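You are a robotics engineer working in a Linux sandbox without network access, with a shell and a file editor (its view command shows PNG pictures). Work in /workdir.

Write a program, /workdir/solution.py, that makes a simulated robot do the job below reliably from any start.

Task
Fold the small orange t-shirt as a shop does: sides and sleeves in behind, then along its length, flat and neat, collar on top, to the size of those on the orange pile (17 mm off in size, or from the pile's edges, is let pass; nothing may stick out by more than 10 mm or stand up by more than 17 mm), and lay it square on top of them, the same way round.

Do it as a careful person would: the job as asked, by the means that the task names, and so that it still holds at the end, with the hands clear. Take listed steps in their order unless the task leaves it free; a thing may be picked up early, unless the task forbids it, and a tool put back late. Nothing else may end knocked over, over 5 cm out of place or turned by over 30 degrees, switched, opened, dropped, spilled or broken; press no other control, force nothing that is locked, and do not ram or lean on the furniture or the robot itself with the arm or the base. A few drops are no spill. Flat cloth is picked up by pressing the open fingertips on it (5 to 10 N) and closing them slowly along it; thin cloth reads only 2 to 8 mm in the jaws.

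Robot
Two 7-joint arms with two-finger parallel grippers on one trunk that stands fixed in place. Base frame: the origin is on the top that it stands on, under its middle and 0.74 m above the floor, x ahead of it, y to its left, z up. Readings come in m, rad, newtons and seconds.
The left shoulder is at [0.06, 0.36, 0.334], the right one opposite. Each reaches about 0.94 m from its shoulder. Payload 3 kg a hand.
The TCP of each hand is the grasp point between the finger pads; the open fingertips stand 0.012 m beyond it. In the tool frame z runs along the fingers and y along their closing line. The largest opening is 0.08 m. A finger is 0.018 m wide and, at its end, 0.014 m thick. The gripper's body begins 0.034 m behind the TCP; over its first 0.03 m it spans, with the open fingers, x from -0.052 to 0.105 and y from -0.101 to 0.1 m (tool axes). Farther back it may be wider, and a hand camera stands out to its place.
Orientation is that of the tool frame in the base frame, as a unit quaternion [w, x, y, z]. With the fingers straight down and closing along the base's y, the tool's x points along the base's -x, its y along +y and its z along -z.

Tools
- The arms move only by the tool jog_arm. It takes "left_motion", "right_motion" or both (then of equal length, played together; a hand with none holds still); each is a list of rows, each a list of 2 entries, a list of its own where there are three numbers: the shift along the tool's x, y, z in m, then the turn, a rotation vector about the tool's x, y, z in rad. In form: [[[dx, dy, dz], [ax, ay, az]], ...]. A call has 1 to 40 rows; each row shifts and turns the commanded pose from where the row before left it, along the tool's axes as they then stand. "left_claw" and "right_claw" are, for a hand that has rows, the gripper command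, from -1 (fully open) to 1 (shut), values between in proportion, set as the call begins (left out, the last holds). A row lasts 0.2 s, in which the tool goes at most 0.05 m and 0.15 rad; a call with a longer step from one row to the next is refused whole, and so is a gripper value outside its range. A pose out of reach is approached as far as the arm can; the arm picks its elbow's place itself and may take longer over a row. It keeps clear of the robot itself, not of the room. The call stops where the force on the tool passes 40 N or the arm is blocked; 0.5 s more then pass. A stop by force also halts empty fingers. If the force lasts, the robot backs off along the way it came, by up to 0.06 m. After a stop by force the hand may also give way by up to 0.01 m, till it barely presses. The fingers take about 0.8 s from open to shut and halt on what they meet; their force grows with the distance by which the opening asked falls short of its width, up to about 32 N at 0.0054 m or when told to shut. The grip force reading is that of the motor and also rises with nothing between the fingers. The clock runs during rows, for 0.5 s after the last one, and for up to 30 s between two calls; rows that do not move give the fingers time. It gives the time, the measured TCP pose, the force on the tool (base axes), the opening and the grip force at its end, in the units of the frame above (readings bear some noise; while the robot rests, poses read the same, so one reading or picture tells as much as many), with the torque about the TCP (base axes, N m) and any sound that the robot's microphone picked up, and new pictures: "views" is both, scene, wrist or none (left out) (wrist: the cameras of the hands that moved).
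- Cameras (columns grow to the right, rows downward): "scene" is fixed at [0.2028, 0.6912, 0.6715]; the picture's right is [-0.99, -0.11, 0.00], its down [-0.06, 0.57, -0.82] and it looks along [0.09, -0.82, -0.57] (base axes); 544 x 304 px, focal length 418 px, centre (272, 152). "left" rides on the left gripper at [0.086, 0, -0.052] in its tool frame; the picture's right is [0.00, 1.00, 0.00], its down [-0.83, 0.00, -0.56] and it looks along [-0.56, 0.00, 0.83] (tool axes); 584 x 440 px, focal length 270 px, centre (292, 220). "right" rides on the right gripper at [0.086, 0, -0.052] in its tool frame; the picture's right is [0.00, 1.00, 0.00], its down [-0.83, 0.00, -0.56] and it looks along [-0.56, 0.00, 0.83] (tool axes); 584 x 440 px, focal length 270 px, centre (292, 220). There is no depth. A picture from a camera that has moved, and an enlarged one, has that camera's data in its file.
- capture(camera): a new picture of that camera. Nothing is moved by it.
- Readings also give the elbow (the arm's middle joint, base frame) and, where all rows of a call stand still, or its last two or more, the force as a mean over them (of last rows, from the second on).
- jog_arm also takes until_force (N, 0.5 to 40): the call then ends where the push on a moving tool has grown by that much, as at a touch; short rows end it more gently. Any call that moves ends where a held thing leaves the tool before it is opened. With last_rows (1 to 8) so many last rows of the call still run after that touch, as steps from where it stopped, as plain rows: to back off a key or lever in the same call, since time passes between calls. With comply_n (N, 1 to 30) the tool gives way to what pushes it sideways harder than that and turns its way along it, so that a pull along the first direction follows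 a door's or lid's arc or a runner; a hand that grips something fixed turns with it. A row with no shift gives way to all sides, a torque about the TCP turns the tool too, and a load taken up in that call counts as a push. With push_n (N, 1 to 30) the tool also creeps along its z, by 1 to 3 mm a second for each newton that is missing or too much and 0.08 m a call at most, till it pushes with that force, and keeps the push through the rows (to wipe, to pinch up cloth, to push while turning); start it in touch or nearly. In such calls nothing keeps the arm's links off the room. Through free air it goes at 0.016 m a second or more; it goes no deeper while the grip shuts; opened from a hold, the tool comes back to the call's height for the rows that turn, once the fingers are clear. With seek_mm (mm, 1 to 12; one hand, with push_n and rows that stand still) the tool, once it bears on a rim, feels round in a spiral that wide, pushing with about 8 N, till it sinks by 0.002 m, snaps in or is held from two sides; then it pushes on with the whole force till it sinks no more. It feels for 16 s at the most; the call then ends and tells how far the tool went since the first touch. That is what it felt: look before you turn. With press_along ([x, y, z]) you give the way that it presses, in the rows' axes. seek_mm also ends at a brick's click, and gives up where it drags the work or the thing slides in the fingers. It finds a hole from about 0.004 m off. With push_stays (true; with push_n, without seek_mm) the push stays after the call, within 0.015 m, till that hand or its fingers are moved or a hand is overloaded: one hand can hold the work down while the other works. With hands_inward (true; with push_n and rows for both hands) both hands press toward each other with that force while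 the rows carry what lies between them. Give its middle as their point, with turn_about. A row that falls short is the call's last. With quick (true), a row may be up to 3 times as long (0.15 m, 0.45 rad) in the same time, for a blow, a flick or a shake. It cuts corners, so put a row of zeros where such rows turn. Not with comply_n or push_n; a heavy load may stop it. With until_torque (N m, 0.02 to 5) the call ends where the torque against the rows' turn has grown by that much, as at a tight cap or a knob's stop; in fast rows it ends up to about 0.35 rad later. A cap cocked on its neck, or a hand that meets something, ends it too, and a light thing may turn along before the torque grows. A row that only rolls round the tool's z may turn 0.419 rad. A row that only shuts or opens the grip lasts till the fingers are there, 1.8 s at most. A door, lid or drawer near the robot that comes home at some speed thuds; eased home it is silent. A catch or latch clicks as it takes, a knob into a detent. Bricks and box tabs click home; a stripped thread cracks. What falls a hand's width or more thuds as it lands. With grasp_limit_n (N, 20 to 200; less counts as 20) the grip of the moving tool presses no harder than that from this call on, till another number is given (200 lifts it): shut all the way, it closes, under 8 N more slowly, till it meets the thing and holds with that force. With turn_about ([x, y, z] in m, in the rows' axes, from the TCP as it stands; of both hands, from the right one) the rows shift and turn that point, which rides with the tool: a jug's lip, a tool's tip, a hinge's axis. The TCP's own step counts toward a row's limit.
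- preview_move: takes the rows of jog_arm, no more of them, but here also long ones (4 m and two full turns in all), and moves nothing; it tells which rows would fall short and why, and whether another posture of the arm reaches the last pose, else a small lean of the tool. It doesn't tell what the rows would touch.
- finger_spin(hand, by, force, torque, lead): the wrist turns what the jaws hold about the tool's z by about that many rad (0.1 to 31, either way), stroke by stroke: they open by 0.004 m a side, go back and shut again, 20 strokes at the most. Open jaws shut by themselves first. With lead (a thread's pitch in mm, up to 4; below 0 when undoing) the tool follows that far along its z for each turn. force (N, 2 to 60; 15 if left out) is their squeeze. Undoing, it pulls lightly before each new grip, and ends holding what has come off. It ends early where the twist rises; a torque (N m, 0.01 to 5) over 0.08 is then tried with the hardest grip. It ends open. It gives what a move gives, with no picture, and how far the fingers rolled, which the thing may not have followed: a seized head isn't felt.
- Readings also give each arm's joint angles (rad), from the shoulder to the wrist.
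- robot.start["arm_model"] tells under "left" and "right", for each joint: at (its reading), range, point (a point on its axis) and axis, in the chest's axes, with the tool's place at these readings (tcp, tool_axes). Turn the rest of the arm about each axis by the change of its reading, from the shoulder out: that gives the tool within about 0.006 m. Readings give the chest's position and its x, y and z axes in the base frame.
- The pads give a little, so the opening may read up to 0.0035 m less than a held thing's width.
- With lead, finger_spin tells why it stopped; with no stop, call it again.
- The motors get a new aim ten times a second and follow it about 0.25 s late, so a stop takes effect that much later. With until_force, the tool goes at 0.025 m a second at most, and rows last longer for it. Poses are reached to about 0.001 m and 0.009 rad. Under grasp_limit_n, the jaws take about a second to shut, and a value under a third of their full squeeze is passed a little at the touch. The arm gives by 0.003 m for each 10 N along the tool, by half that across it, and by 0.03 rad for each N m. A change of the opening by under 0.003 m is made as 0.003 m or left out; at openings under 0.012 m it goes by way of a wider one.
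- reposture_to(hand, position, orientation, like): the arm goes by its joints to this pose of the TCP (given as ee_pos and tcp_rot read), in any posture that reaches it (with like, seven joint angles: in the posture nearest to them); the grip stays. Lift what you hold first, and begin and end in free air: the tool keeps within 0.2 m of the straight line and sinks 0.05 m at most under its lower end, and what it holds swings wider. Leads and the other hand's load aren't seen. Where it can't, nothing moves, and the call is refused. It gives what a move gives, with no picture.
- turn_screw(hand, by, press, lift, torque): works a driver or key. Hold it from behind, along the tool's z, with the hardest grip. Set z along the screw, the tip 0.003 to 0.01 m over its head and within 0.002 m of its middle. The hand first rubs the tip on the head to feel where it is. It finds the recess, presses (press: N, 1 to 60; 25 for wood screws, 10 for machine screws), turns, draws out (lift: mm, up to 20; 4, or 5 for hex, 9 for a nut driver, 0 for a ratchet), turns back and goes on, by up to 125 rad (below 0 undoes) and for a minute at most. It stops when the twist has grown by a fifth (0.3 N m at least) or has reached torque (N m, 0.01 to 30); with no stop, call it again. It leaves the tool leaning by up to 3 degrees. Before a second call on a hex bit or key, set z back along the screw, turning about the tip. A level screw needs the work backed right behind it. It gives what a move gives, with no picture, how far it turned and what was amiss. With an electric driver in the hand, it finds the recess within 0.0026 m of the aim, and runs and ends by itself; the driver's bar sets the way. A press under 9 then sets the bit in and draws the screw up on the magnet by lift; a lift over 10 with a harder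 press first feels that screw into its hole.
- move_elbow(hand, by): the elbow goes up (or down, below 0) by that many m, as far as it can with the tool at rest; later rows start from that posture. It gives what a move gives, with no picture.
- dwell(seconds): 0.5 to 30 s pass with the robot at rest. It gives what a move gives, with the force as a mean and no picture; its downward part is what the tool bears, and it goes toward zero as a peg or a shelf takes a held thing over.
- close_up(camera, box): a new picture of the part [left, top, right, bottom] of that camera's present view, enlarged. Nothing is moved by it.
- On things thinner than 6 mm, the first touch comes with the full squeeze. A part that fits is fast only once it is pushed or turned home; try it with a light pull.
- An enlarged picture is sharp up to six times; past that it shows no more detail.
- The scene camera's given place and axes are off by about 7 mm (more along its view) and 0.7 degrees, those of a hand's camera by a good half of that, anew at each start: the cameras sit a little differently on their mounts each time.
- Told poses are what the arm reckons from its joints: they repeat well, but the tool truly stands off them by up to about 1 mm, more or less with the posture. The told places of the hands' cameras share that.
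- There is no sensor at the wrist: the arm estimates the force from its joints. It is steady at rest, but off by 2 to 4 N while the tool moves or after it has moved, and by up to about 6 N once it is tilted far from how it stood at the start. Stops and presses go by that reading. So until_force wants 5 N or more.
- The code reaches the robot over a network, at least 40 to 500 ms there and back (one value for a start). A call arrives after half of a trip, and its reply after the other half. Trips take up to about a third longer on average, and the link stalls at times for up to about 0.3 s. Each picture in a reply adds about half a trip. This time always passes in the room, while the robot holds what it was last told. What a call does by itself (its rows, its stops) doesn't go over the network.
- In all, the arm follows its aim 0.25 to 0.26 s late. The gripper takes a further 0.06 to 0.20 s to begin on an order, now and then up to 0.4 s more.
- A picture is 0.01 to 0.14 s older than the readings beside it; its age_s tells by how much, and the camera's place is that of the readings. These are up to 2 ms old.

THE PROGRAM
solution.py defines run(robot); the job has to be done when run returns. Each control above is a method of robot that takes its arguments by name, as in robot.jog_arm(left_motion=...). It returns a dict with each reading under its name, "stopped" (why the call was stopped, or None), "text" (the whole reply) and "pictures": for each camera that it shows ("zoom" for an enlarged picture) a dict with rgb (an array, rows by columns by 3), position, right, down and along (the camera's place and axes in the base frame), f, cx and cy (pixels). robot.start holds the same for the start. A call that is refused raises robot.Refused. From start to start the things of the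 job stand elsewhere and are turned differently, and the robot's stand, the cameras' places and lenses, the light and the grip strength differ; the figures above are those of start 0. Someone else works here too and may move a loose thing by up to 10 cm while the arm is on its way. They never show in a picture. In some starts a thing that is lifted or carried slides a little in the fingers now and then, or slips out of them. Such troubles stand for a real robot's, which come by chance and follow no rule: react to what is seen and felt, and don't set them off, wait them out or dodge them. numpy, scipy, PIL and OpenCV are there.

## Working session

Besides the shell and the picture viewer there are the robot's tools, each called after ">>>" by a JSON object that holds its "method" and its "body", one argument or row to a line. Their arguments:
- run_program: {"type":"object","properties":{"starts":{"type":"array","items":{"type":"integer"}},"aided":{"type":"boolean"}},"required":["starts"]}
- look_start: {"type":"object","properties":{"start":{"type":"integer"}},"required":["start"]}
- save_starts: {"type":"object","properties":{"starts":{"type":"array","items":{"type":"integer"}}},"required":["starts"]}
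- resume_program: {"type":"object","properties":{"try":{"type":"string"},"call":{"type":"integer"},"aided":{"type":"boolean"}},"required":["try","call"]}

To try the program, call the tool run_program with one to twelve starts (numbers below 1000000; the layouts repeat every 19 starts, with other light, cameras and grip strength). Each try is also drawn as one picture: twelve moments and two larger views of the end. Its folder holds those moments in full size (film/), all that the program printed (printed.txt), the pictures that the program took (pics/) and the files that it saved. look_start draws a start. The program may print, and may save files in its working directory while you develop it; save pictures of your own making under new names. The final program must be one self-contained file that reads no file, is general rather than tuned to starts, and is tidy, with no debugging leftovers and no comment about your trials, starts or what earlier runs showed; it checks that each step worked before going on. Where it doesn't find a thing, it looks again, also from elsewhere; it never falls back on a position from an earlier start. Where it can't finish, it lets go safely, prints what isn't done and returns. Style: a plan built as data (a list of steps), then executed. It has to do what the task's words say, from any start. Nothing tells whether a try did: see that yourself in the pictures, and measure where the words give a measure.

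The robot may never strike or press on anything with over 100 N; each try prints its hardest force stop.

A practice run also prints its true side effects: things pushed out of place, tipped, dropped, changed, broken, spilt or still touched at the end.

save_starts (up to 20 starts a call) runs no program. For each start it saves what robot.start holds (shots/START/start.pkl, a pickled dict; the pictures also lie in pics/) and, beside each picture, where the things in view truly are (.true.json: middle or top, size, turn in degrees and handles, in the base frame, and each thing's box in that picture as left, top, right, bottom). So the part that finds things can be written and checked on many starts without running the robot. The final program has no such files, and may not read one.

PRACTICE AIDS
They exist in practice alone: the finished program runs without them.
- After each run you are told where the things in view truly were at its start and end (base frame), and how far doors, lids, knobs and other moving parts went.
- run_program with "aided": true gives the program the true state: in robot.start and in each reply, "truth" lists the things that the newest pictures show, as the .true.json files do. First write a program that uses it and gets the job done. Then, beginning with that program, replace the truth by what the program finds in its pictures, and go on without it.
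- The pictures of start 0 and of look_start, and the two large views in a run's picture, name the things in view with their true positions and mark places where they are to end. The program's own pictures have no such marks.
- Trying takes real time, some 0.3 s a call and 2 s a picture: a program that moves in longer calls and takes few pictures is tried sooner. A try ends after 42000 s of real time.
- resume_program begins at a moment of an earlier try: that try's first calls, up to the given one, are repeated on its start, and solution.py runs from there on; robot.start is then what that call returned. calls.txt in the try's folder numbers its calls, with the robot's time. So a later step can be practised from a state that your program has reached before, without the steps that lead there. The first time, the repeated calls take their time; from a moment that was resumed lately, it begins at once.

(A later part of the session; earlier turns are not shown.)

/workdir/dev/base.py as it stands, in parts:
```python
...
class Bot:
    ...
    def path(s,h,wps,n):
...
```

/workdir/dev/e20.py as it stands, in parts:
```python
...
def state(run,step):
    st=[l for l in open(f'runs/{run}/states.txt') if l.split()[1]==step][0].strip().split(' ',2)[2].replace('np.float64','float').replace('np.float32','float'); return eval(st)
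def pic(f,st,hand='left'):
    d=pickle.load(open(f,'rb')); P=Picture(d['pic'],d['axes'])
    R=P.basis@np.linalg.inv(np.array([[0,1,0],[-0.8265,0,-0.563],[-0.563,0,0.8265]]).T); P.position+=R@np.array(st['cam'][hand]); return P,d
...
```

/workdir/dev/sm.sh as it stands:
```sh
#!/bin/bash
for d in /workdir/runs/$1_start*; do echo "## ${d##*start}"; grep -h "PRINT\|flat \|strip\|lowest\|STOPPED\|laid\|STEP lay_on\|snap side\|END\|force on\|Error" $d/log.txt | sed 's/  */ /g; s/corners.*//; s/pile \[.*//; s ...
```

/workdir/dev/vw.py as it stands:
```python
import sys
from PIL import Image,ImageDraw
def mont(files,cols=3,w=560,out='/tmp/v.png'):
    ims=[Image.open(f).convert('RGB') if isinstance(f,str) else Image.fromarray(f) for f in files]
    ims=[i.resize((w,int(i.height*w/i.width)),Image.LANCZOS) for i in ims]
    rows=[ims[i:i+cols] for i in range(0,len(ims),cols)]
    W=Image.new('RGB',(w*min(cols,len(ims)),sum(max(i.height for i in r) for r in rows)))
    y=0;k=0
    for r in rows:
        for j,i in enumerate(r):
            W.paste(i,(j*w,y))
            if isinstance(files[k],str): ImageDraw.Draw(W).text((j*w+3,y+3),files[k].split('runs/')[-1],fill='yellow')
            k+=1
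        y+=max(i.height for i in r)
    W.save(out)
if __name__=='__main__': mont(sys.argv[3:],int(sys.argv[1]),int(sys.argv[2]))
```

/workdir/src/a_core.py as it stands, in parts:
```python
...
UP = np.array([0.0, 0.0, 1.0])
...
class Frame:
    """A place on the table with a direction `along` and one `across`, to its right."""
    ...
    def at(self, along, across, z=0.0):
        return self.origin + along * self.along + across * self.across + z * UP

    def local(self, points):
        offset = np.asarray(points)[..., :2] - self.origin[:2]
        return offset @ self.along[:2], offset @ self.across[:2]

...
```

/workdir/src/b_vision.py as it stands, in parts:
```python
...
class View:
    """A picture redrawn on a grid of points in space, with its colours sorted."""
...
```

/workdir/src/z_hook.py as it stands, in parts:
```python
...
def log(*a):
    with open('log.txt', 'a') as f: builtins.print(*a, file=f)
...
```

```bash
cd /workdir && dev/sm.sh 057 190; cat dev/e23.py; cat dev/e25.py
```

```text
## 100
 lowest [-0.025 -0.04 -0.516] -122
STEP lay_flat call 62 t=114 real 806 ('l', 0.0026) ('r', 0.0021)
 flat 176.8 [0.013 -0.165] [0.339 -0.248] len 0.433 seam [-0.168 0.024 0.001] it lies face up
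 flat 166.8 [0.011 -0.181] [0.328 -0.245] len 0.436 seam [-0.187 0.098 0.001] 
 strip 181.3 [0.429 0.18]
 strip 186.0 [0.224 0.177]
 strip 272.7 [0.22 0.179]
STEP lay_on_pile call 140 t=288 real 1766 ('l', 0.006) ('r', 0.007)
STEP pat_flat call 146 t=308 real 2054
 snap side open 0.27 top 0.083 
 laid [0.005 -0.009] [0.072 0.015 -0.021 -0.001] summit [-0.014 0.046] 0.086 up True 
 laid [0.004 -0.009] [0.058 0.005 -0.013 -0.] summit [-0.028 0.054] 0.084 up True 
 laid [0.004 -0.009] [0.058 0.004 -0.018 0.] summit [0.012 0.048] 0.083 up True 
 snap side open 0.28 top 0.080 
PRINT The shirt lies folded on the pile.
END real 2499
## 101
 lowest [-0.003 -0.039 -0.528] -94
STEP lay_flat call 71 t=132 real 839 ('l', 0.0038) ('r', 0.0026)
 flat 168.0 [-0.008 -0.073] [0.282 -0.235] len 0.434 seam [-0.087 -0.238 0.004] it lies face up, the fold is crooked, the fold is off its line
 flat 165.9 [-0.003 -0.131] [0.309 -0.251] len 0.433 seam [-0.149 -0.089 0.002] 
 strip 179.8 [0.428 0.181]
 strip 183.0 [0.218 0.181]
 strip 272.1 [0.214 0.182]
STEP lay_on_pile call 149 t=311 real 1948 ('l', 0.0084) ('r', 0.0078)
STEP pat_flat call 155 t=331 real 2271
 snap side open 0.28 top 0.080 
 laid [0.011 -0.003] [0.041 0.009 -0.058 0.001] summit [-0.084 0.016] 0.082 up True 
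 laid [0.011 -0.003] [0.042 0.007 -0.058 0.001] summit [-0.034 0.014] 0.08 up True 
 snap side open 0.28 top 0.080 
PRINT The shirt lies folded on the pile.
END real 2607
## 102
 lowest [-0.014 -0.048 -0.515] -106
STEP lay_flat call 69 t=123 real 792 ('l', 0.0027) ('r', 0.0024)
 flat 172.7 [0.001 -0.138] [0.326 -0.245] len 0.413 seam [-0.143 -0.034 0.001] it lies face up
 flat 166.2 [0.012 -0.175] [0.32 -0.248] len 0.437 seam [-0.179 0.045 0.001] 
 strip 181.8 [0.431 0.169]
PRINT Could not fold it along its length: the arm was stopped: stopped in row 4 (left hand): the arm was blocked (arm near the other arm); the commanded pose is now the measured one.
 note 116 jog_arm ['stopped in row 8 (left hand): the force on the tool passed its limit at 42 N (the readings are from after the stop); the commanded pose is now the measured one']
PRINT Could not pick it up by a sleeve: the fingers did not get hold of the cloth.
PRINT Could not pick it up by a sleeve: the fingers did not get hold of the cloth.
PRINT Could not pick it up by a sleeve: the fingers did not get hold of the cloth.
 lowest [-0.012 0.02 -0.476] 121
PRINT Could not take the other sleeve: the left hand does not hold the hem's corner.
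STOPPED
END real 2537
## 103
 lowest [0.022 -0.025 -0.523] -48
STEP lay_flat call 69 t=120 real 721 ('l', 0.0018) ('r', 0.0022)
 flat 175.2 [0.013 -0.136] [0.338 -0.234] len 0.423 seam [-0.144 -0.117 0.003] it lies face up, the fold is crooked, the sleeve is not spread
 flat 169.0 [0.015 -0.157] [0.313 -0.22] len 0.435 seam [-0.16 0.053 0.001] 
 strip 180.5 [0.427 0.18]
 strip 182.9 [0.226 0.18]
 strip 272.3 [0.226 0.183]
STEP lay_on_pile call 147 t=292 real 1732 ('l', 0.0067) ('r', 0.007)
STEP pat_flat call 153 t=308 real 1971
 snap side open 0.27 top 0.082 
 laid [0.012 -0.009] [0.01 0.009 -0.007 -0.003] summit [-0.08 0.028] 0.081 up True 
 laid [0.013 -0.01] [-0.011 0.007 -0.005 -0.003] summit [-0.076 0.03] 0.077 up True 
 snap side open 0.27 top 0.082 
STOPPED
END real 2235
## 104
 lowest [-0.034 -0.038 -0.512] -132
STEP lay_flat call 69 t=133 real 819 ('l', 0.0028) ('r', 0.0022)
 flat 174.6 [0.03 -0.157] [0.325 -0.242] len 0.427 seam [-0.149 0.005 0.01] it lies face up
 flat 167.2 [0.009 -0.18] [0.336 -0.254] len 0.437 seam [-0.183 0.022 0.001] 
 strip 180.0 [0.43 0.168]
 strip 181.3 [0.223 0.184]
 strip 274.1 [0.223 0.187]
STEP lay_on_pile call 147 t=318 real 1882 ('l', 0.0071) ('r', 0.0062)
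STEP pat_flat call 153 t=334 real 2118
 snap side open 0.29 top 0.078 
 laid [0.013 -0.01] [0.038 0.019 0.045 0.003] summit [-0.038 0.02] 0.081 up True 
 laid [0.012 -0.009] [0.036 0.009 0.055 0.007] summit [-0.038 0.026] 0.08 up True 
 laid [0.012 -0.009] [0.018 0.006 0.061 0.009] summit [-0.04 0.026] 0.08 up True 
 snap side open 0.29 top 0.078 
PRINT The shirt lies folded on the pile.
END real 2572
## 105
 lowest [-0.024 -0.04 -0.517] -120
STEP lay_flat call 73 t=131 real 901 ('l', 0.0032) ('r', 0.0032)
 flat 166.1 [-0.014 -0.045] [0.271 -0.231] len 0.423 seam [-0.078 -0.289 0.006] it lies face up, the fold is crooked, the fold is off its line, the sleeve is not spread
 flat 166.0 [-0.008 -0.107] [0.3 -0.251] len 0.440 seam [-0.112 -0.214 0.001] the fold is crooked
 flat 166.0 [-0.006 -0.107] [0.3 -0.251] len 0.440 seam [-0.113 -0.21 0.001] the fold is crooked
 flat 167.4 [0.012 -0.186] [0.337 -0.254] len 0.436 seam [-0.197 0.086 0.003] it lies face up
 flat 167.4 [0.012 -0.185] [0.337 -0.253] len 0.437 seam [-0.196 0.082 0.003] it lies face up
 flat 168.2 [0.009 -0.178] [0.336 -0.243] len 0.437 seam [-0.182 0.063 0.002] 
 strip 179.9 [0.431 0.182]
 strip 180.3 [0.222 0.187]
 strip 272.5 [0.224 0.187]
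STEP lay_on_pile call 185 t=382 real 2377 ('l', 0.0059) ('r', 0.0066)
STEP pat_flat call 191 t=398 real 2654
 snap side open 0.28 top 0.083 
 laid [0.008 0.002] [0.007 0.006 0.005 0.002] summit [0.014 0.034] 0.084 up True 
 laid [0.008 0.002] [0.022 0.006 0.005 0.002] summit [-0.016 0.048] 0.08 up True 
 snap side open 0.28 top 0.079 
PRINT The shirt lies folded on the pile.
END real 2867
## 106
 lowest [-0.001 -0.037 -0.517] -92
STEP lay_flat call 62 t=113 real 729 ('l', 0.0025) ('r', 0.0022)
 flat 174.6 [0.003 -0.152] [0.327 -0.249] len 0.427 seam [-0.155 -0.023 0.001] it lies face up
 flat 166.8 [0.015 -0.186] [0.332 -0.246] len 0.438 seam [-0.188 0.059 0.002] 
 strip 180.0 [0.433 0.174]
 strip 180.0 [0.222 0.178]
 strip 273.5 [0.225 0.182]
STEP lay_on_pile call 140 t=303 real 1826 ('l', 0.0067) ('r', 0.006)
STEP pat_flat call 146 t=320 real 2065
 snap side open 0.26 top 0.082 
 laid [0.008 -0.003] [0.043 0.001 0.022 -0.004] summit [-0.066 0.006] 0.099 up True 
 laid [0.008 -0.003] [0.046 0.002 0.023 -0.004] summit [-0.02 0.026] 0.086 up True 
 laid [0.008 -0.004] [0.041 0.001 0.02 -0.004] summit [-0.066 0.012] 0.091 up True 
 snap side open 0.26 top 0.081 
PRINT The shirt lies folded on the pile.
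END real 2542
## 95
 note 19 jog_arm ["stopped in row 9 (right hand): the force on the tool changed by as much as was asked; the commanded pose now lies on the row's line, as far along as the tool got"]
 lowest [0.002 -0.035 -0.515] -87
STEP lay_flat call 75 t=140 real 962 ('l', 0.0033) ('r', 0.0025)
 flat 177.3 [0.01 -0.124] [0.34 -0.23] len 0.417 seam [-0.128 -0.137 0.003] it lies face up, the fold is crooked
 flat 165.5 [0.032 -0.178] [0.304 -0.244] len 0.436 seam [-0.191 0.221 0.002] the fold is crooked
 flat 165.5 [0.032 -0.179] [0.304 -0.244] len 0.436 seam [-0.192 0.223 0.002] the fold is crooked
 flat 166.1 [0.026 -0.187] [0.304 -0.235] len 0.430 seam [-0.197 0.237 0.001] it lies face up, the fold is crooked
 flat 166.0 [0.025 -0.187] [0.303 -0.235] len 0.430 seam [-0.197 0.233 0.001] it lies face up, the fold is crooked
 flat 166.8 [0.032 -0.174] [0.312 -0.204] len 0.431 seam [-0.183 0.223 0.003] the fold is crooked
PRINT Could not take the other side: the fold is crooked.
 lowest [0.011 -0.013 -0.516] -50
STEP lay_flat call 187 t=378 real 2669 ('l', 0.0025) ('r', 0.0023)
STOPPED
END real 2772
## 96
 lowest [0.016 -0.03 -0.525] -62
STEP lay_flat call 69 t=144 real 868 ('l', 0.0026) ('r', 0.002)
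 flat 175.8 [-0. -0.141] [0.322 -0.253] len 0.425 seam [-0.149 -0.054 0.004] it lies face up
 flat 168.0 [0.019 -0.178] [0.31 -0.249] len 0.437 seam [-0.184 0.084 0.002] 
 strip 181.0 [0.43 0.178]
 strip 181.2 [0.22 0.187]
 strip 273.1 [0.216 0.192]
STEP lay_on_pile call 147 t=343 real 1957 ('l', 0.0055) ('r', 0.0076)
STEP pat_flat call 153 t=366 real 2313
 snap side open 0.28 top 0.082 
 laid [0.007 -0.006] [0.019 0.005 -0.044 0.002] summit [-0.032 0.04] 0.082 up True 
 laid [0.007 -0.007] [0.017 0.005 -0.042 0.002] summit [0.022 0.044] 0.08 up True 
 snap side open 0.28 top 0.082 
PRINT The shirt lies folded on the pile.
END real 2697
## 97
 lowest [-0. -0.045 -0.516] -90
STEP lay_flat call 62 t=129 real 752 ('l', 0.002) ('r', 0.0022)
 flat 170.7 [0.006 -0.155] [0.32 -0.253] len 0.418 seam [-0.158 -0.018 0.001] it lies face up, the fold is crooked
 flat 165.4 [0.006 -0.17] [0.319 -0.243] len 0.437 seam [-0.174 0.015 0.002] 
 strip 180.9 [0.428 0.171]
 strip 185.1 [0.222 0.177]
 strip 272.0 [0.221 0.178]
STEP lay_on_pile call 140 t=338 real 1976 ('l', 0.0061) ('r', 0.0059)
STEP pat_flat call 146 t=355 real 2277
 snap side open 0.27 top 0.079 
 laid [0.01 -0.008] [-0.072 -0. 0.055 0.01] summit [-0.074 0.016] 0.08 up True 
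 laid [0.01 -0.008] [-0.053 -0.001 0.057 0.009] summit [-0.084 0.02] 0.082 up True 
 laid [0.01 -0.008] [-0.09 -0. 0.055 0.01] summit [-0.072 0.014] 0.081 up True 
 snap side open 0.27 top 0.079 
PRINT The shirt lies folded on the pile.
END real 2753
## 98
 lowest [-0.005 -0.037 -0.517] -98
STEP lay_flat call 69 t=139 real 838 ('l', 0.0031) ('r', 0.0024)
 flat 168.3 [-0.001 -0.088] [0.284 -0.245] len 0.423 seam [-0.095 -0.249 0.003] it lies face up, the fold is crooked, the fold is off its line
 flat 165.7 [0.003 -0.148] [0.309 -0.244] len 0.438 seam [-0.153 -0.019 0.002] 
 strip 179.5 [0.43 0.179]
 strip 183.4 [0.217 0.188]
 strip 272.9 [0.216 0.188]
STEP lay_on_pile call 147 t=329 real 1942 ('l', 0.0071) ('r', 0.0088)
STEP pat_flat call 153 t=345 real 2211
 snap side open 0.27 top 0.082 
 laid [0.015 -0.01] [-0.018 0.001 0.006 0.005] summit [-0.058 0.028] 0.082 up True 
 laid [0.015 -0.01] [-0.021 0.001 0.002 0.005] summit [-0.02 0.024] 0.08 up True 
 snap side open 0.27 top 0.080 
STOPPED
END real 2626
## 99
 lowest [-0.023 -0.037 -0.512] -121
 lowest [0.037 -0.007 -0.521] -11
STEP lay_flat call 84 t=155 real 1018 ('l', 0.0024) ('r', 0.0024)
 flat 176.3 [0.011 -0.113] [0.338 -0.228] len 0.420 seam [-0.115 -0.201 0.004] it lies face up, the fold is crooked, the sleeve is not spread
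 flat 165.4 [0.037 -0.177] [0.294 -0.227] len 0.434 seam [-0.194 0.32 0.003] the fold is crooked, the hem's corner is tucked in
 flat 165.5 [0.037 -0.178] [0.294 -0.228] len 0.434 seam [-0.196 0.324 0.002] the fold is crooked, the hem's corner is tucked in
 flat 167.1 [0.019 -0.173] [0.294 -0.218] len 0.428 seam [-0.184 0.215 0.002] it lies face up
 flat 167.1 [0.019 -0.173] [0.294 -0.219] len 0.428 seam [-0.185 0.218 0.002] it lies face up
 flat 168.5 [0.027 -0.17] [0.3 -0.186] len 0.435 seam [-0.181 0.201 0.002] 
 strip 181.3 [0.422 0.164]
 strip 188.5 [0.222 0.186]
 strip 274.0 [0.218 0.187]
STEP lay_on_pile call 196 t=418 real 2712 ('l', 0.0044) ('r', 0.0051)
STEP pat_flat call 202 t=438 real 2904
 snap side open 0.28 top 0.085 
 laid [0.008 -0.004] [0.014 0.013 0.037 0.006] summit [-0.046 0.006] 0.084 up True 
 laid [0.008 -0.004] [0.016 0.01 0.038 0.006] summit [-0.076 0.02] 0.087 up True 
 laid [0.008 -0.004] [0.016 0.01 0.037 0.006] summit [-0.08 0.012] 0.085 up True 
 snap side open 0.28 top 0.085 
PRINT The shirt lies folded on the pile.
END real 3131
# strip / packet / laid, to scale
import sys; sys.path.insert(0,'/workdir/dev'); from e20 import *
from vw import mont
def ortho(P,fr,z,a0,a1,h=0.125,g=0.001):
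    ac,al=np.meshgrid(np.arange(-h,h,g),np.arange(a0,a1,g),indexing='ij')
    return View(P,fr.at(al[...,None],ac[...,None])+z*UP).rgb.copy()
rows=[]
for run in sys.argv[1:]:
    run=run.split('/')[-1]; st=state(run,'check_pile'); pile=getpile(st); ims=[]
    L=[l for l in open(f'runs/{run}/log.txt') if 'strip' in l and 'STEP' not in l][-3:]
    frs=[[float(x) for x in re.findall(r'-?\d+\.\d*',l)] for l in L]
    P,_=pic(sorted(glob.glob(f'runs/{run}/*take_free_side.pkl'))[-1],st); ims.append(ortho(P,Frame(st['flat'][1][1],st['flat'][1][2]),0.008,-0.02,0.46))
    for name,fr,z,ln in (('fold_hem_up',frs[0],0.01,0.46),('turn_packet',frs[1],0.018,0.25),('take_fold',frs[2],0.018,0.25)):
        P,_=pic(sorted(glob.glob(f'runs/{run}/*{name}.pkl'))[-1],st); ims.append(ortho(P,Frame(fr[:3],fr[3]),z,-0.02,ln))
    fs=sorted(glob.glob(f'runs/{run}/*check_pile.pkl'))
    for f in fs[:1]:
        P,_=pic(f,st); im=ortho(P,pile.frame,0.068,-0.135,0.135)
        cv2.rectangle(im,(int(135-pile.length*500),int(125-pile.width*500)),(int(135+pile.length*500),int(125+pile.width*500)),(0,255,0),1); ims.append(im)
    row=np.hstack([im[:250] for im in ims]); cv2.putText(row,run,(3,12),0,0.45,(255,255,0)); rows.append(row)
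w=min(r.shape[1] for r in rows); cv2.imwrite('/tmp/v.png',np.vstack([r[:,:w] for r in rows])[...,::-1])
import sys; sys.path.insert(0,'/workdir/dev'); from e20 import *
def own(f):
    d=pickle.load(open(f,'rb')); t=d['truth']; t=t['things'] if isinstance(t,dict) else t
    x=[x for x in t if x['name'].startswith('small')][0]; return np.array(x['own_corners']+[x['neck']])@d['axes'],x['top_z']
for run in sys.argv[1:]:
    run=run.split('/')[-1]
    try: st=state(run,'check_pile')
    except IndexError: continue
    pile=getpile(st); L=[l for l in open(f'runs/{run}/log.txt') if 'strip' in l and 'STEP' not in l][-3:]
    frs=[[float(x) for x in re.findall(r'-?\d+\.\d*',l)] for l in L]; print(run,' hem1 hem2 | sleeve1 sleeve2 | neck   (along, toward first fold) mm')
    for name,fr,sg,sub in (('fold_hem_up',frs[0],1,0),('turn_packet',frs[1],1,0),('take_fold',frs[2],1,0),('check_pile',None,-1,0)):
        fs=sorted(glob.glob(f'runs/{run}/*{name}.pkl')); P,z=own(fs[0 if fr is None else -1]); F=Frame(pile.frame.at(-pile.length/2,0),pile.frame.angle) if fr is None else Frame(fr[:3],fr[3])
        a,c=F.local(P); c=c*sg
        if name=='fold_hem_up': order=[0,1,2,3,4] if c[0]>c[1] else [1,0,3,2,4]; so=order[:2]+([2,3] if P[2,2]<P[3,2] else [3,2])+[4]
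        print('  ',name.ljust(12),'  '.join('%4d %4d'%(a[k]*1000,c[k]*1000) for k in so),' top %d'%(z*1000-(48 if fr is None else 0)),'' if fr is None else '  size %d x %d'%(fr[4]*1000,fr[5]*1000))
```

```bash
cd /workdir && python3 dev/e23.py 057_start96 057_start97 057_start98 057_start99 057_start100 && cp /tmp/v.png /tmp/v1.png && python3 dev/e23.py 057_start101 057_start103 057_start104 057_start105 057_start106 && cp /tmp/v.png /tmp/v2.png; python3 dev/e25.py runs/057_start*
```

```text
057_start100  hem1 hem2 | sleeve1 sleeve2 | neck   (along, toward first fold) mm
   fold_hem_up    -4   40    16  -16   302  -53   340   39   420    5  top 31   size 429 x 180
   turn_packet   230   59   218  -26    69  -58   104   40   181    7  top 49   size 224 x 177
   take_fold     231   63   216  -22    71  -55   105   41   181    9  top 37   size 220 x 179
   check_pile    214   99   198  -35    95  -57   135   46   202    8  top 35 
057_start101  hem1 hem2 | sleeve1 sleeve2 | neck   (along, toward first fold) mm
   fold_hem_up     8   26     5  -41   295  -51   316   52   422   -8  top 31   size 428 x 181
   turn_packet   207   24   220  -41    76  -54   102   51   201   -6  top 48   size 218 x 181
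   take_fold     204   23   216  -41    76  -54    99   51   199   -3  top 43   size 214 x 182
   check_pile    191   62   182  -50    93  -50    98   46   207    9  top 32 
057_start103  hem1 hem2 | sleeve1 sleeve2 | neck   (along, toward first fold) mm
   fold_hem_up     8   31    10  -21   294  -56   338   14   419    9  top 30   size 427 x 180
   turn_packet   225   29   217  -24    56  -55   100   19   178   14  top 39   size 226 x 180
   take_fold     223   28   213  -26    57  -54    99   20   175   15  top 33   size 226 x 183
   check_pile    215   70   198  -43    78  -47   118   22   188   27  top 34 
057_start104  hem1 hem2 | sleeve1 sleeve2 | neck   (along, toward first fold) mm
   fold_hem_up    -1   55    16   17   293  -47   344   71   424   -7  top 31   size 430 x 168
   turn_packet   217   70   216   18    56  -54   116   65   188  -19  top 42   size 223 x 184
   take_fold     215   75   216   19    59  -58   115   61   188  -19  top 32   size 223 x 187
   check_pile    188  119   214  -17    78  -49   135   64   202  -16  top 30 
057_start105  hem1 hem2 | sleeve1 sleeve2 | neck   (along, toward first fold) mm
   fold_hem_up     1   46    15  -13   298  -46   334   35   421    0  top 34   size 431 x 182
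   turn_packet   215   34   199  -36    76  -45   113   43   195    9  top 44   size 222 x 187
   take_fold     219   32   201  -38    80  -46   117   41   199    7  top 41   size 224 x 187
   check_pile    209   59   176  -49   105  -38   155   39   211   14  top 35 
057_start106  hem1 hem2 | sleeve1 sleeve2 | neck   (along, toward first fold) mm
   fold_hem_up     0   48    24    5   301  -50   335   48   424    4  top 30   size 433 x 174
   turn_packet   214   24   159  -56    77  -47   111   56   196   14  top 43   size 222 x 178
   take_fold     218   25   160  -56    77  -47   113   57   196   15  top 36   size 225 x 182
   check_pile    201   75   184  -34   101  -45   126   52   205   15  top 34 
057_start96  hem1 hem2 | sleeve1 sleeve2 | neck   (along, toward first fold) mm
   fold_hem_up     0   53    12  -17   305  -48   337   52   421    1  top 30   size 430 x 178
   turn_packet   223   51   208  -32    81  -45   112   56   195    4  top 40   size 220 x 187
   take_fold     223   54   208  -32    85  -47   111   57   195    8  top 33   size 216 x 192
   check_pile    205   80   186  -45   102  -44   138   51   209    9  top 34 
057_start97  hem1 hem2 | sleeve1 sleeve2 | neck   (along, toward first fold) mm
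   fold_hem_up    -1   40    11  -13   298  -55   319   48   422  -10  top 28   size 428 x 171
   turn_packet   224   57   217   -2    66  -59    91   51   188  -11  top 39   size 222 x 177
   take_fold     223   58   216   -2    65  -57    90   52   185  -11  top 32   size 221 x 178
   check_pile    211   74   191  -26    81  -55   121   49   199  -18  top 31 
057_start98  hem1 hem2 | sleeve1 sleeve2 | neck   (along, toward first fold) mm
   fold_hem_up    12   25    16  -19   298  -41   330   29   424   -4  top 37   size 430 x 179
   turn_packet   207   27   208  -13    70  -42   103   33   191    3  top 40   size 217 x 188
   take_fold     208   29   207  -12    71  -43   102   32   190    4  top 35   size 216 x 188
   check_pile    192   43   189  -28    94  -41   113   32   194    3  top 34 
057_start99  hem1 hem2 | sleeve1 sleeve2 | neck   (along, toward first fold) mm
   fold_hem_up    -5   72     6  -46   290  -54   335  -13   414    9  top 37   size 422 x 164
   turn_packet   217   79   215  -40    79  -58   117  -11   196   15  top 47   size 222 x 186
   take_fold     216   71   213  -46    84  -64   117  -13   194   17  top 38   size 218 x 187
   check_pile    218   30   168  -74   103  -61   136  -11   210   23  top 37 
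```

View /tmp/v1.png

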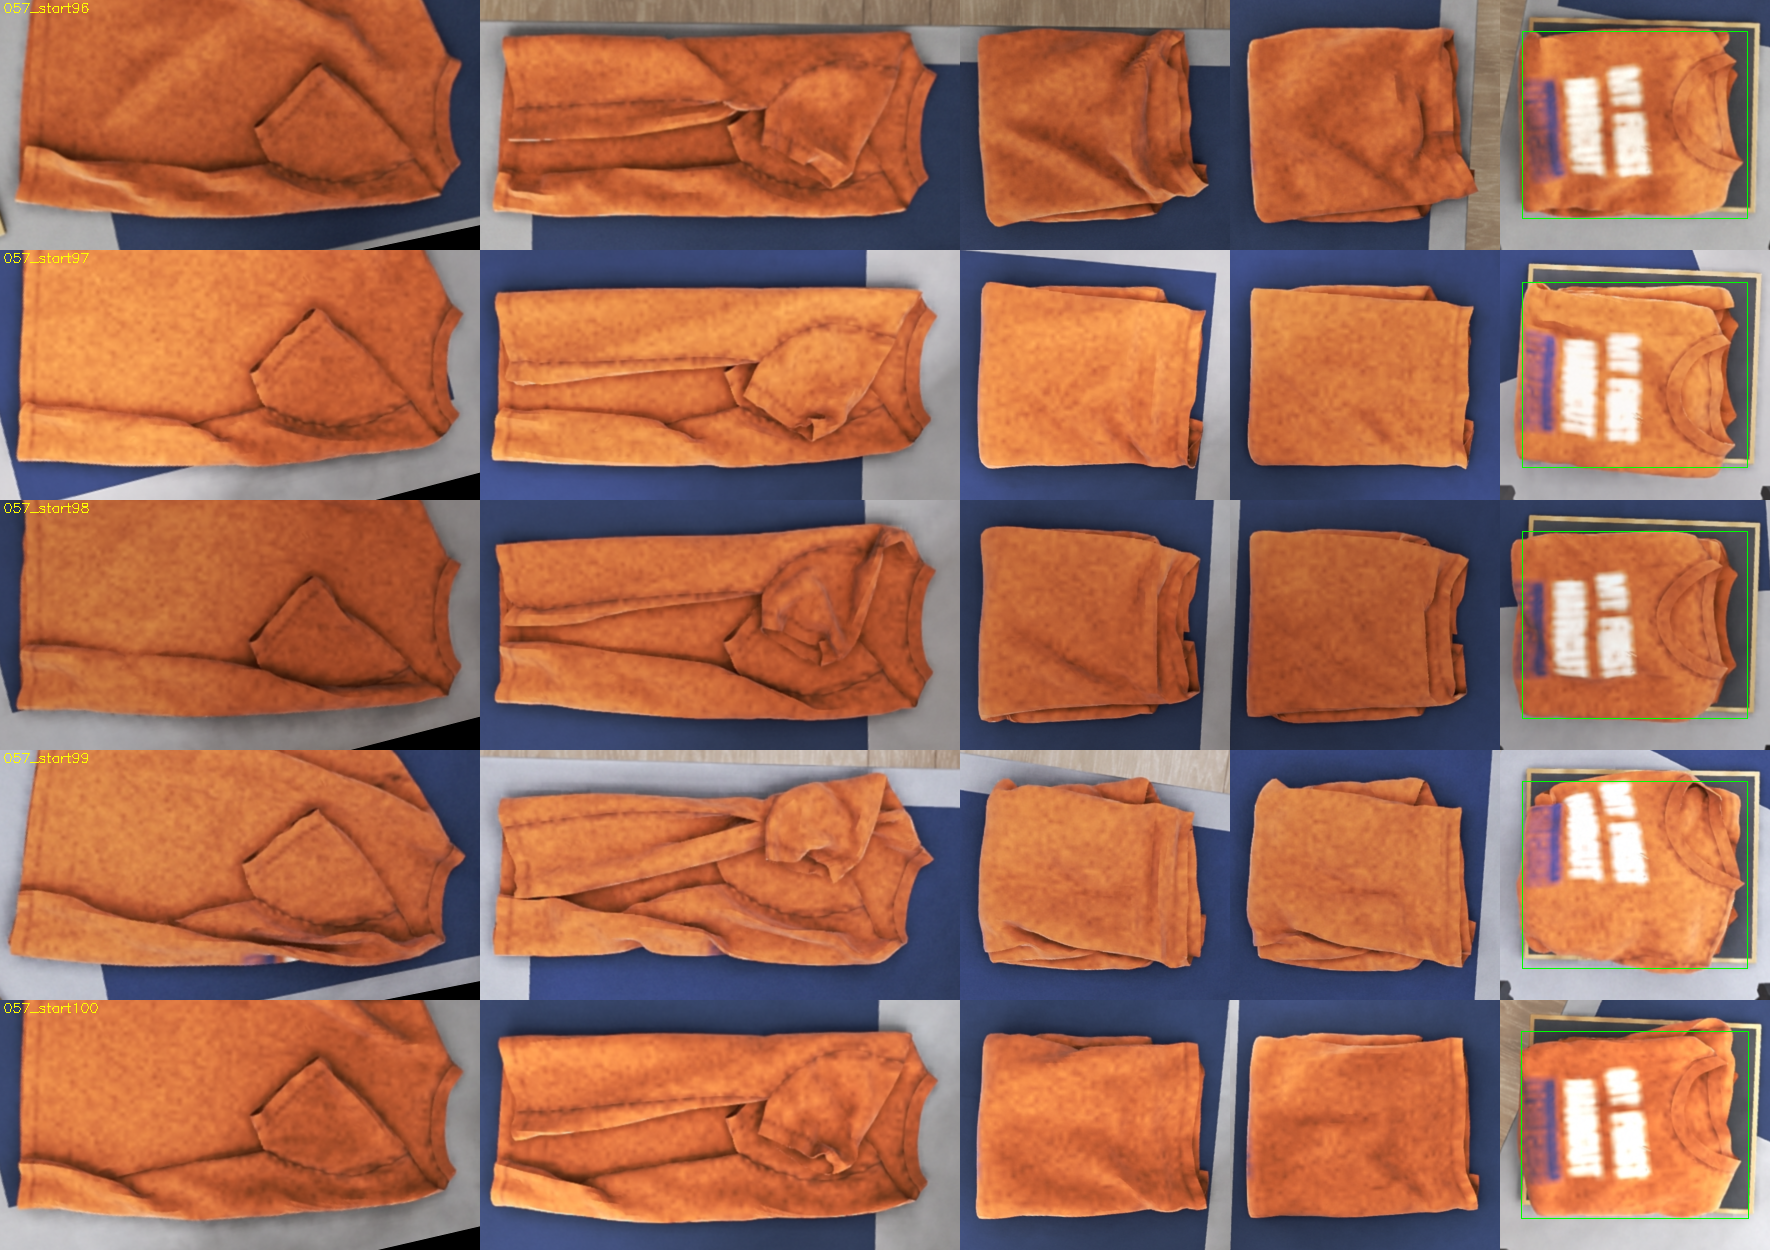

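View /tmp/v2.png

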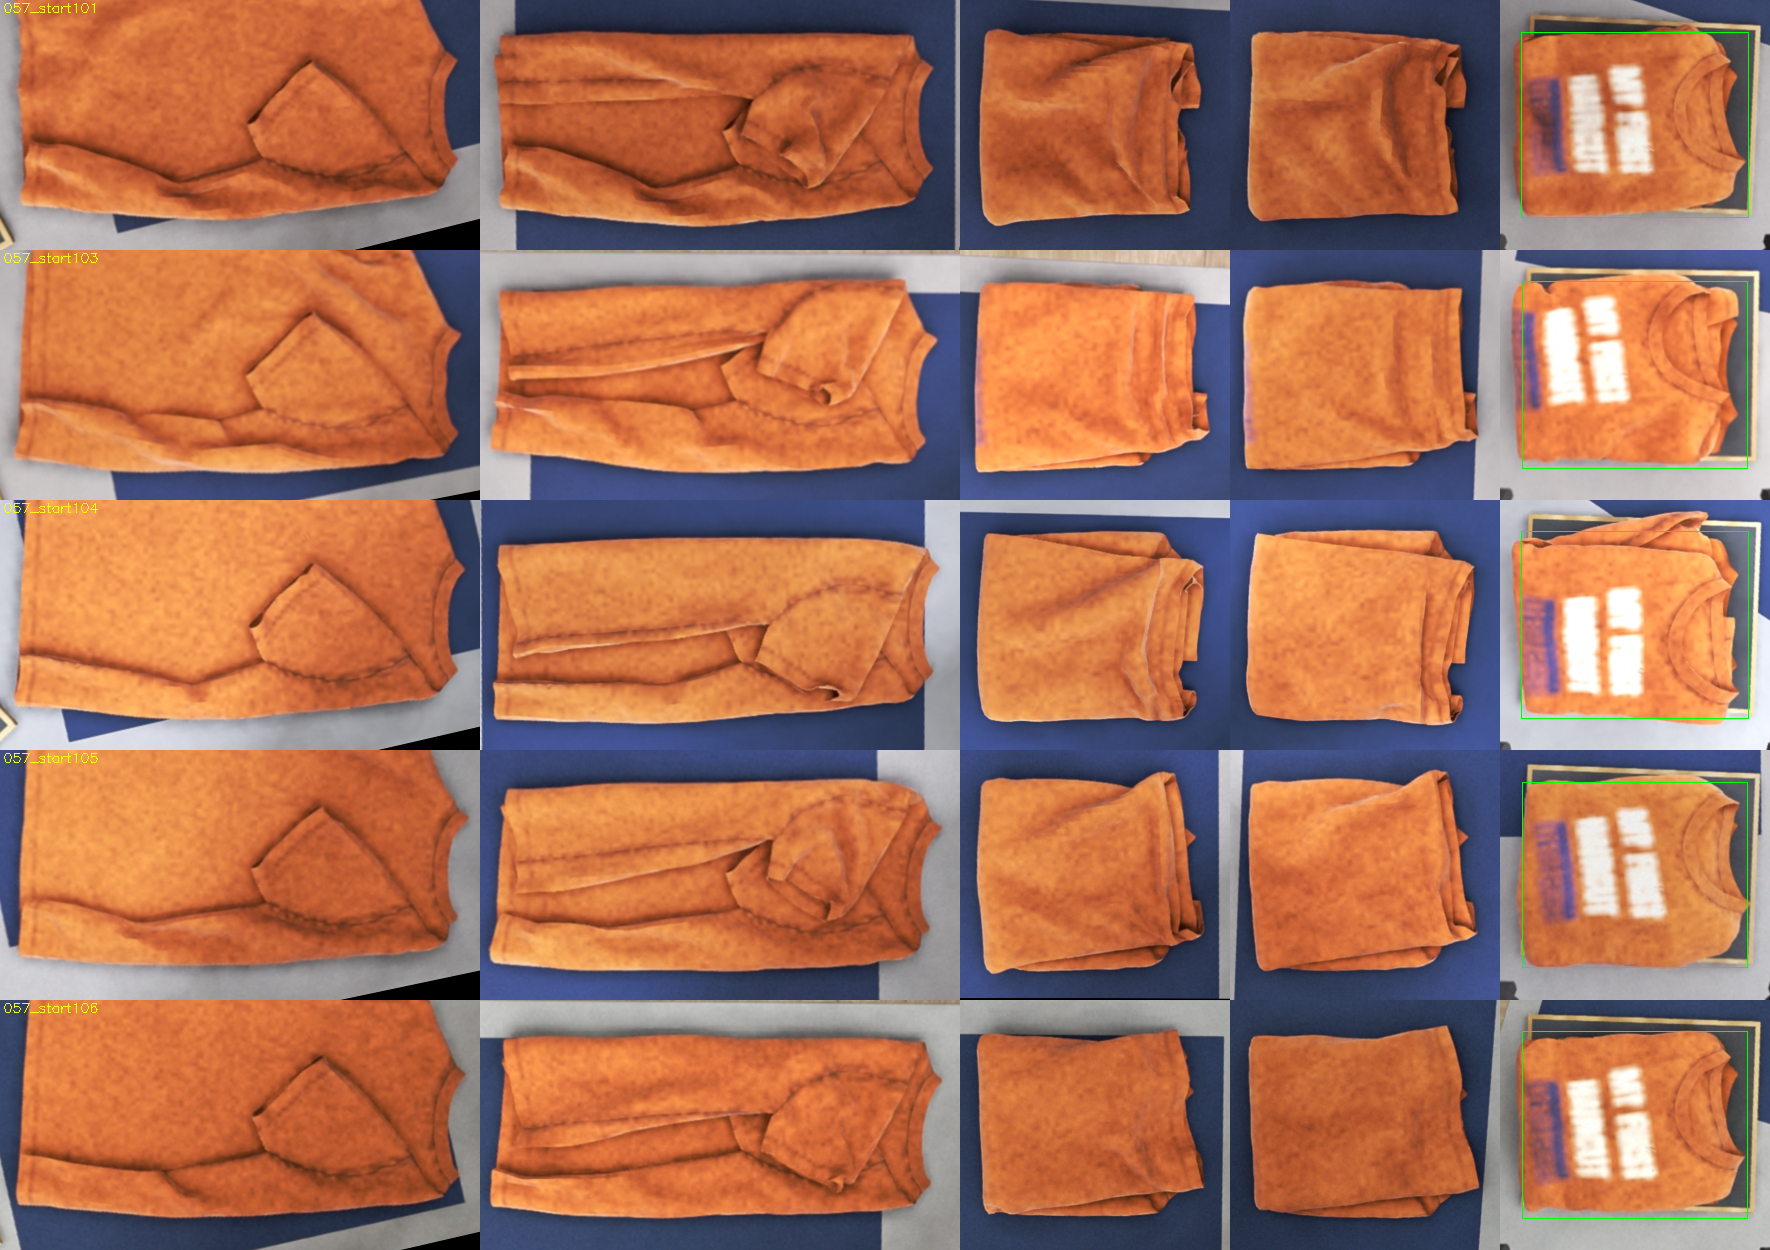

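```bash
cd /workdir && cat dev/e20.py | head -30; grep -n "STEP fold_hem_up" -A12 runs/057_start102/log.txt | cut -c1-220; grep "fold_hem_up" runs/057_start102/poses.txt | cut -c1-260; cat > dev/e27.py <<'EOF'
# every take_shoulder / take_free_side picture with the pinch places
import sys; sys.path.insert(0,'/workdir/dev'); from e20 import *
from vw import mont
ims=[]
for run in sys.argv[1:]:
    st=state(run,'take_free_side'); site=Frame(st['site'][1],st['site'][2]); L=open(f'runs/{run}/log.txt').read().split('\n')
    for i,l in enumerate(L):
        m=re.match(r'\s+pic (\d+_take_(shoulder|free_side))',l)
        if not m: continue
        P,d=pic(f'runs/{run}/{m.group(1)}.pkl',st); g=0.0012
        ac,al=np.meshgrid(np.arange(-0.33,0.15,g),np.arange(-0.04,0.48,g),indexing='ij')
        im=View(P,site.at(al[...,None],ac[...,None])+0.006*UP).rgb.copy()
        nxt=[x for x in L[i+1:i+4] if 'pinch' in x]
        if nxt:
            for a in re.findall(r'array\(\[([^\]]*)\]',nxt[0]):
                p=np.array([float(v) for v in a.split(',')]); u,v=site.local(p); cv2.circle(im,(int((u+0.04)/g),int((v+0.33)/g)),4,(0,255,0),-1)
        elif m.group(2)=='free_side': continue
        cv2.putText(im,run[9:]+' '+m.group(1),(3,14),0,0.5,(255,255,0)); ims.append(im)
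n=4
while len(ims)%n: ims.append(ims[0]*0)
cv2.imwrite('/tmp/v.png',np.vstack([np.hstack(ims[i:i+n]) for i in range(0,len(ims),n)])[...,::-1])
EOF
python3 dev/e27.py 057_start99 057_start103 057_start104 057_start96 057_start95
```

```text
import sys,pickle,glob,re,numpy as np,cv2
G={}; exec(''.join(open('/workdir/src/'+f).read() for f in('a_core.py','b_vision.py','c_job.py')),G); globals().update(G)
np.set_printoptions(precision=3,suppress=True)
def state(run,step):
    st=[l for l in open(f'runs/{run}/states.txt') if l.split()[1]==step][0].strip().split(' ',2)[2].replace('np.float64','float').replace('np.float32','float'); return eval(st)
def pic(f,st,hand='left'):
    d=pickle.load(open(f,'rb')); P=Picture(d['pic'],d['axes'])
    R=P.basis@np.linalg.inv(np.array([[0,1,0],[-0.8265,0,-0.563],[-0.563,0,0.8265]]).T); P.position+=R@np.array(st['cam'][hand]); return P,d
def getpile(st): p=st['pile']; return Pile(Frame(p[1][1],p[1][2]),p[2],p[3],None)
if __name__=='__main__':
  for run in sys.argv[1:]:
    run=run.split('/')[-1]
    for f in sorted(glob.glob(f'runs/{run}/*take_free_side.pkl')+glob.glob(f'runs/{run}/*take_shoulder.pkl')):
        st=state(run,'take_shoulder'); P,d=pic(f,st)
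        class J: pass
        J.site=Frame(st['site'][1],st['site'][2]); J.pile=getpile(st); J.half_strip=(J.pile.width-SPREAD)/2
        try:
            sh=find_shirt(P,J.pile,J.site.at(0.2,-0.06)); fl=read_flat(J,sh)
        except Setback as e: print(f,e); continue
        al,ac=fl.frame.local(sh.view.points); chest=(al>0.13)&(al<0.31)&(abs(ac+0.01)<0.06)
        print(f[5:-4],'print %.4f'%sh.view.print_share(chest),'len %.3f'%np.diff(sh.ends(fl.frame,0.06))[0],np.array(sh.edge(fl.frame,-1,0.05,0.18)),fl.fault[:100])
55:STEP fold_hem_up call 104 t=206 real 1383
56-   pic 17_fold_hem_up open 0.50 top 0.028 corners [[ 0.479 -0.189  0.007] [ 0.465 -0.238  0.009] [ 0.153 -0.187  0.026] [ 0.184 -0.305  0.018] [ 0.057 -0.254  0.002]]
57-   strip [ 0.482 -0.233  0.   ] 181.8 [0.431 0.169]
58-   pinch {'l': (array([ 0.468, -0.167,  0.002]), -88, 'z0.0188'), 'r': (array([ 0.472, -0.299,  0.002]), 92, 'z0.0173')}
59-   touch 113 ('l', array([ 0.468, -0.169,  0.017]), 0.0043, [-0.6, -0.1, 6.2]) ('r', array([ 0.471, -0.299,  0.016]), 0.0046, [-0.1, 0.5, 6.7]) gap 0.131
60-   note 114 jog_arm ['stopped in row 4 (left hand): the arm was blocked (arm near the other arm); the commanded pose is now the measured one']
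61-PRINT Could not fold it along its length: the arm was stopped: stopped in row 4 (left hand): the arm was blocked (arm near the other arm); the commanded pose is now the measured one.
62-   snap fail open 0.46 top 0.042 corners [[ 0.51  -0.183  0.024] [ 0.515 -0.24   0.038] [ 0.221 -0.193  0.025] [ 0.255 -0.312  0.017] [ 0.127 -0.263  0.002]]
63-   note 116 jog_arm ['stopped in row 8 (left hand): the force on the tool passed its limit at 42 N (the readings are from after the stop); the commanded pose is now the measured one']
64-   note 118 reposture_to ['stopped (right hand): the held thing left the tool; the commanded pose is now the measured one']
65-STEP pick_up call 132 t=247 real 1612
66-   pic 19_pick_up open 0.43 top 0.052 corners [[ 0.494 -0.104  0.006] [ 0.511 -0.17   0.009] [ 0.21  -0.179  0.025] [ 0.278 -0.289  0.016] [ 0.141 -0.274  0.002]]
67-   pic 20_pick_up open 0.43 top 0.052 corners [[ 0.494 -0.104  0.006] [ 0.511 -0.17   0.009] [ 0.21  -0.179  0.025] [ 0.278 -0.289  0.016] [ 0.141 -0.274  0.002]]
105 fold_hem_up reposture_to L [ 0.452 -0.214  0.146] [-0.05  0.04  0.52  2.7   0.38  0.18  0.88] w 0.0799 F [-0.1  1.1 -0.1] R [ 0.03 -0.6   0.3 ] [-0.11 -0.45  0.    2.62  0.    0.98 -0.55] w 0.0797 F [-1.3  0.7 -0.1]
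106 fold_hem_up reposture_to L [ 0.27  -0.306  0.339] [0.81 0.16 0.02 1.8  0.01 1.58 0.04] w 0.0799 F [ 0.2 -1.7 -2.5] R [ 0.03 -0.6   0.3 ] [-0.11 -0.45  0.    2.62 -0.    0.98 -0.55] w 0.0797 F [-1.4  0.4  0. ]
107 fold_hem_up close_up L [ 0.27  -0.306  0.339] [0.81 0.16 0.02 1.8  0.01 1.58 0.04] w 0.0799 F [ 0.2 -1.7 -2.5] R [ 0.03 -0.6   0.3 ] [-0.11 -0.45  0.    2.62 -0.    0.98 -0.55] w 0.0797 F [-1.4  0.4  0. ]
108 fold_hem_up reposture_to L [ 0.466 -0.123  0.13 ] [ 0.32 -0.06 -0.02  2.77  0.21  0.49 -0.63] w 0.0799 F [-0.4 -0.5  0.6] R [ 0.03 -0.6   0.3 ] [-0.11 -0.45  0.    2.62 -0.    0.98 -0.55] w 0.0797 F [-1.2  0.5 -0.3]
109 fold_hem_up reposture_to L [ 0.466 -0.123  0.13 ] [ 0.32 -0.06 -0.02  2.77  0.2   0.49 -0.63] w 0.0799 F [-0.6 -0.5  0.6] R [ 0.473 -0.343  0.129] [ 0.7   0.71  0.03  1.53 -0.04  1.   -1.64] w 0.0797 F [-0.5 -0.7  0.5]
110 fold_hem_up jog_arm L [ 0.467 -0.166  0.072] [ 0.02  0.21  0.34  2.69  0.32  0.2  -0.71] w 0.0481 F [-1.6  0.6  1. ] R [ 0.471 -0.299  0.074] [ 0.69  0.8   0.09  1.53  0.03  0.92 -1.65] w 0.0478 F [ 0.6 -0.4 -0.1]
111 fold_hem_up jog_arm L [ 0.468 -0.168  0.021] [ 0.04  0.4   0.3   2.64  0.29  0.06 -0.72] w 0.0481 F [-0.2  1.4  2. ] R [ 0.471 -0.299  0.02 ] [ 0.68  0.91  0.1   1.5   0.02  0.85 -1.65] w 0.0478 F [-0.1  0.2 -0.1]
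112 fold_hem_up jog_arm L [ 0.467 -0.168  0.019] [ 0.04  0.41  0.3   2.64  0.29  0.05 -0.72] w 0.0481 F [1.7 2.  1.6] R [ 0.471 -0.299  0.017] [ 0.68  0.92  0.1   1.5   0.02  0.84 -1.65] w 0.0473 F [-2.5 -1.9  5.7]
113 fold_hem_up jog_arm L [ 0.468 -0.169  0.017] [ 0.05  0.42  0.3   2.64  0.29  0.05 -0.72] w 0.0043 F [-0.6 -0.1  6.2] R [ 0.471 -0.299  0.016] [ 0.68  0.92  0.1   1.5   0.02  0.83 -1.65] w 0.0046 F [-0.1  0.5  6.7]
114 fold_hem_up jog_arm L [ 0.507 -0.165  0.03 ] [ 0.19  0.38  0.11  2.63  0.22  0.06 -0.69] w 0.0043 F [ 0.3 -0.1  0. ] R [ 0.511 -0.297  0.029] [ 0.67  0.95  0.12  1.44  0.02  0.72 -1.67] w 0.0046 F [-0.7  0.5  0.4]
116 fold_hem_up jog_arm L [ 0.444 -0.135  0.132] [ 0.29 -0.09  0.12  2.86  0.26  0.28 -0.62] w 0.003 F [-2.3 -7.8  1.1] R [ 0.298 -0.265  0.135] [ 0.41  0.22  0.41  2.42  0.06  0.44 -1.64] w 0.0043 F [0.  8.5 0.1]
117 fold_hem_up reposture_to L [ 0.419 -0.101  0.121] [ 0.39 -0.14  0.02  2.93  0.02  0.35  1.18] w 0.0027 F [ 1.5 -6.6  1.9] R [ 0.297 -0.265  0.134] [ 0.41  0.22  0.41  2.42  0.06  0.44 -1.65] w 0.0043 F [-1.7  7.1  0. ]
118 fold_hem_up reposture_to L [ 0.418 -0.099  0.12 ] [ 0.39 -0.14  0.03  2.93  0.01  0.36  1.19] w 0.0024 F [-1.4 -0.3 -0.5] R [ 0.151 -0.261  0.122] [ 0.79 -0.08  0.09  2.85 -0.02  0.36 -0.08] w 0.0 F [-0.7 -0.5 -0.4]
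119 fold_hem_up jog_arm L [ 0.418 -0.1    0.12 ] [ 0.39 -0.14  0.03  2.93  0.01  0.36  1.19] w 0.0494 F [-2.4  0.6  0.9] R [ 0.151 -0.261  0.122] [ 0.79 -0.08  0.09  2.85 -0.02  0.36 -0.08] w 0.0497 F [-0.8 -0.4 -0.1]
120 fold_hem_up jog_arm L [ 0.418 -0.1    0.12 ] [ 0.39 -0.14  0.03  2.93  0.01  0.36  1.19] w 0.0494 F [-2.5  0.5  0.9] R [ 0.151 -0.261  0.122] [ 0.79 -0.08  0.09  2.85 -0.02  0.36 -0.08] w 0.0497 F [-0.8 -0.3 -0.3]
121 fold_hem_up jog_arm L [ 0.418 -0.099  0.179] [ 0.39 -0.37  0.03  2.92  0.02  0.6   1.18] w 0.0494 F [-2.2  0.  -2.3] R [ 0.151 -0.261  0.182] [ 0.81 -0.28  0.09  2.83  0.02  0.58 -0.11] w 0.0497 F [-0.9 -1.5 -0.6]
122 fold_hem_up jog_arm L [ 0.419 -0.1    0.24 ] [ 0.38 -0.54  0.03  2.85  0.02  0.83  1.18] w 0.0794 F [-1.7  1.1 -0.3] R [ 0.152 -0.262  0.242] [ 0.81 -0.44  0.08  2.78  0.03  0.79 -0.12] w 0.0799 F [-0.2 -0.2  0.1]
123 fold_hem_up jog_arm L [ 0.419 -0.1    0.246] [ 0.38 -0.55  0.03  2.84  0.02  0.84  1.18] w 0.0794 F [-1.7  1.4 -1.7] R [ 0.152 -0.262  0.242] [ 0.81 -0.44  0.08  2.78  0.03  0.79 -0.12] w 0.0799 F [-0.1 -0.3  0.3]
124 fold_hem_up jog_arm L [ 0.419 -0.1    0.245] [ 0.38 -0.55  0.03  2.84  0.02  0.84  1.18] w 0.0794 F [-1.8  1.4 -1.7] R [ 0.152 -0.262  0.242] [ 0.81 -0.44  0.09  2.78  0.03  0.79 -0.12] w 0.0799 F [-0.1 -0.4  0.2]
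125 fold_hem_up jog_arm L [ 0.419 -0.1    0.245] [ 0.38 -0.55  0.03  2.84  0.02  0.84  1.18] w 0.0794 F [-1.8  1.4 -1.6] R [ 0.152 -0.262  0.242] [ 0.81 -0.44  0.09  2.78  0.03  0.79 -0.12] w 0.0799 F [-0.1 -0.3  0.3]
126 fold_hem_up jog_arm L [ 0.419 -0.1    0.245] [ 0.38 -0.55  0.03  2.84  0.02  0.84  1.18] w 0.0794 F [-1.8  1.4 -1.6] R [ 0.152 -0.262  0.242] [ 0.81 -0.44  0.09  2.78  0.03  0.79 -0.12] w 0.0799 F [ 0.  -0.3  0.2]
127 fold_hem_up reposture_to L [0.62 0.08 0.32] [-0.39 -0.61 -0.01  2.69 -0.01  1.07 -0.13] w 0.0794 F [ 0.5 -0.4  0.3] R [ 0.152 -0.262  0.242] [ 0.81 -0.44  0.09  2.78  0.03  0.79 -0.12] w 0.0799 F [-0.1 -0.4  0.2]
128 fold_hem_up jog_arm L [0.62 0.08 0.32] [-0.39 -0.61 -0.01  2.69 -0.01  1.07 -0.13] w 0.0794 F [ 0.6 -0.3  0.3] R [ 0.152 -0.261  0.248] [ 0.81 -0.45  0.08  2.77  0.03  0.81 -0.12] w 0.0799 F [-0.9 -1.  -0.5]
129 fold_hem_up jog_arm L [0.62 0.08 0.32] [-0.39 -0.61 -0.01  2.69 -0.01  1.07 -0.13] w 0.0794 F [ 0.6 -0.3  0.3] R [ 0.152 -0.261  0.248] [ 0.81 -0.45  0.08  2.77  0.03  0.81 -0.12] w 0.0799 F [-0.8 -1.1 -0.4]
130 fold_hem_up jog_arm L [0.62 0.08 0.32] [-0.39 -0.61 -0.01  2.69 -0.01  1.07 -0.13] w 0.0794 F [ 0.5 -0.3  0.3] R [ 0.152 -0.261  0.248] [ 0.81 -0.45  0.08  2.77  0.03  0.81 -0.12] w 0.0799 F [-0.9 -0.9 -0.4]
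131 fold_hem_up jog_arm L [0.62 0.08 0.32] [-0.39 -0.61 -0.01  2.69 -0.01  1.07 -0.13] w 0.0794 F [ 0.5 -0.3  0.3] R [ 0.152 -0.261  0.248] [ 0.81 -0.45  0.08  2.77  0.03  0.81 -0.12] w 0.0799 F [-0.8 -0.9 -0.4]
132 fold_hem_up reposture_to L [0.62 0.08 0.32] [-0.39 -0.61 -0.01  2.69 -0.01  1.07 -0.13] w 0.0794 F [ 0.6 -0.3  0.2] R [ 0.03  -0.6    0.299] [-0.11 -0.45 -0.    2.62  0.    0.98 -0.55] w 0.0799 F [-0.4 -0.1 -1.4]
```

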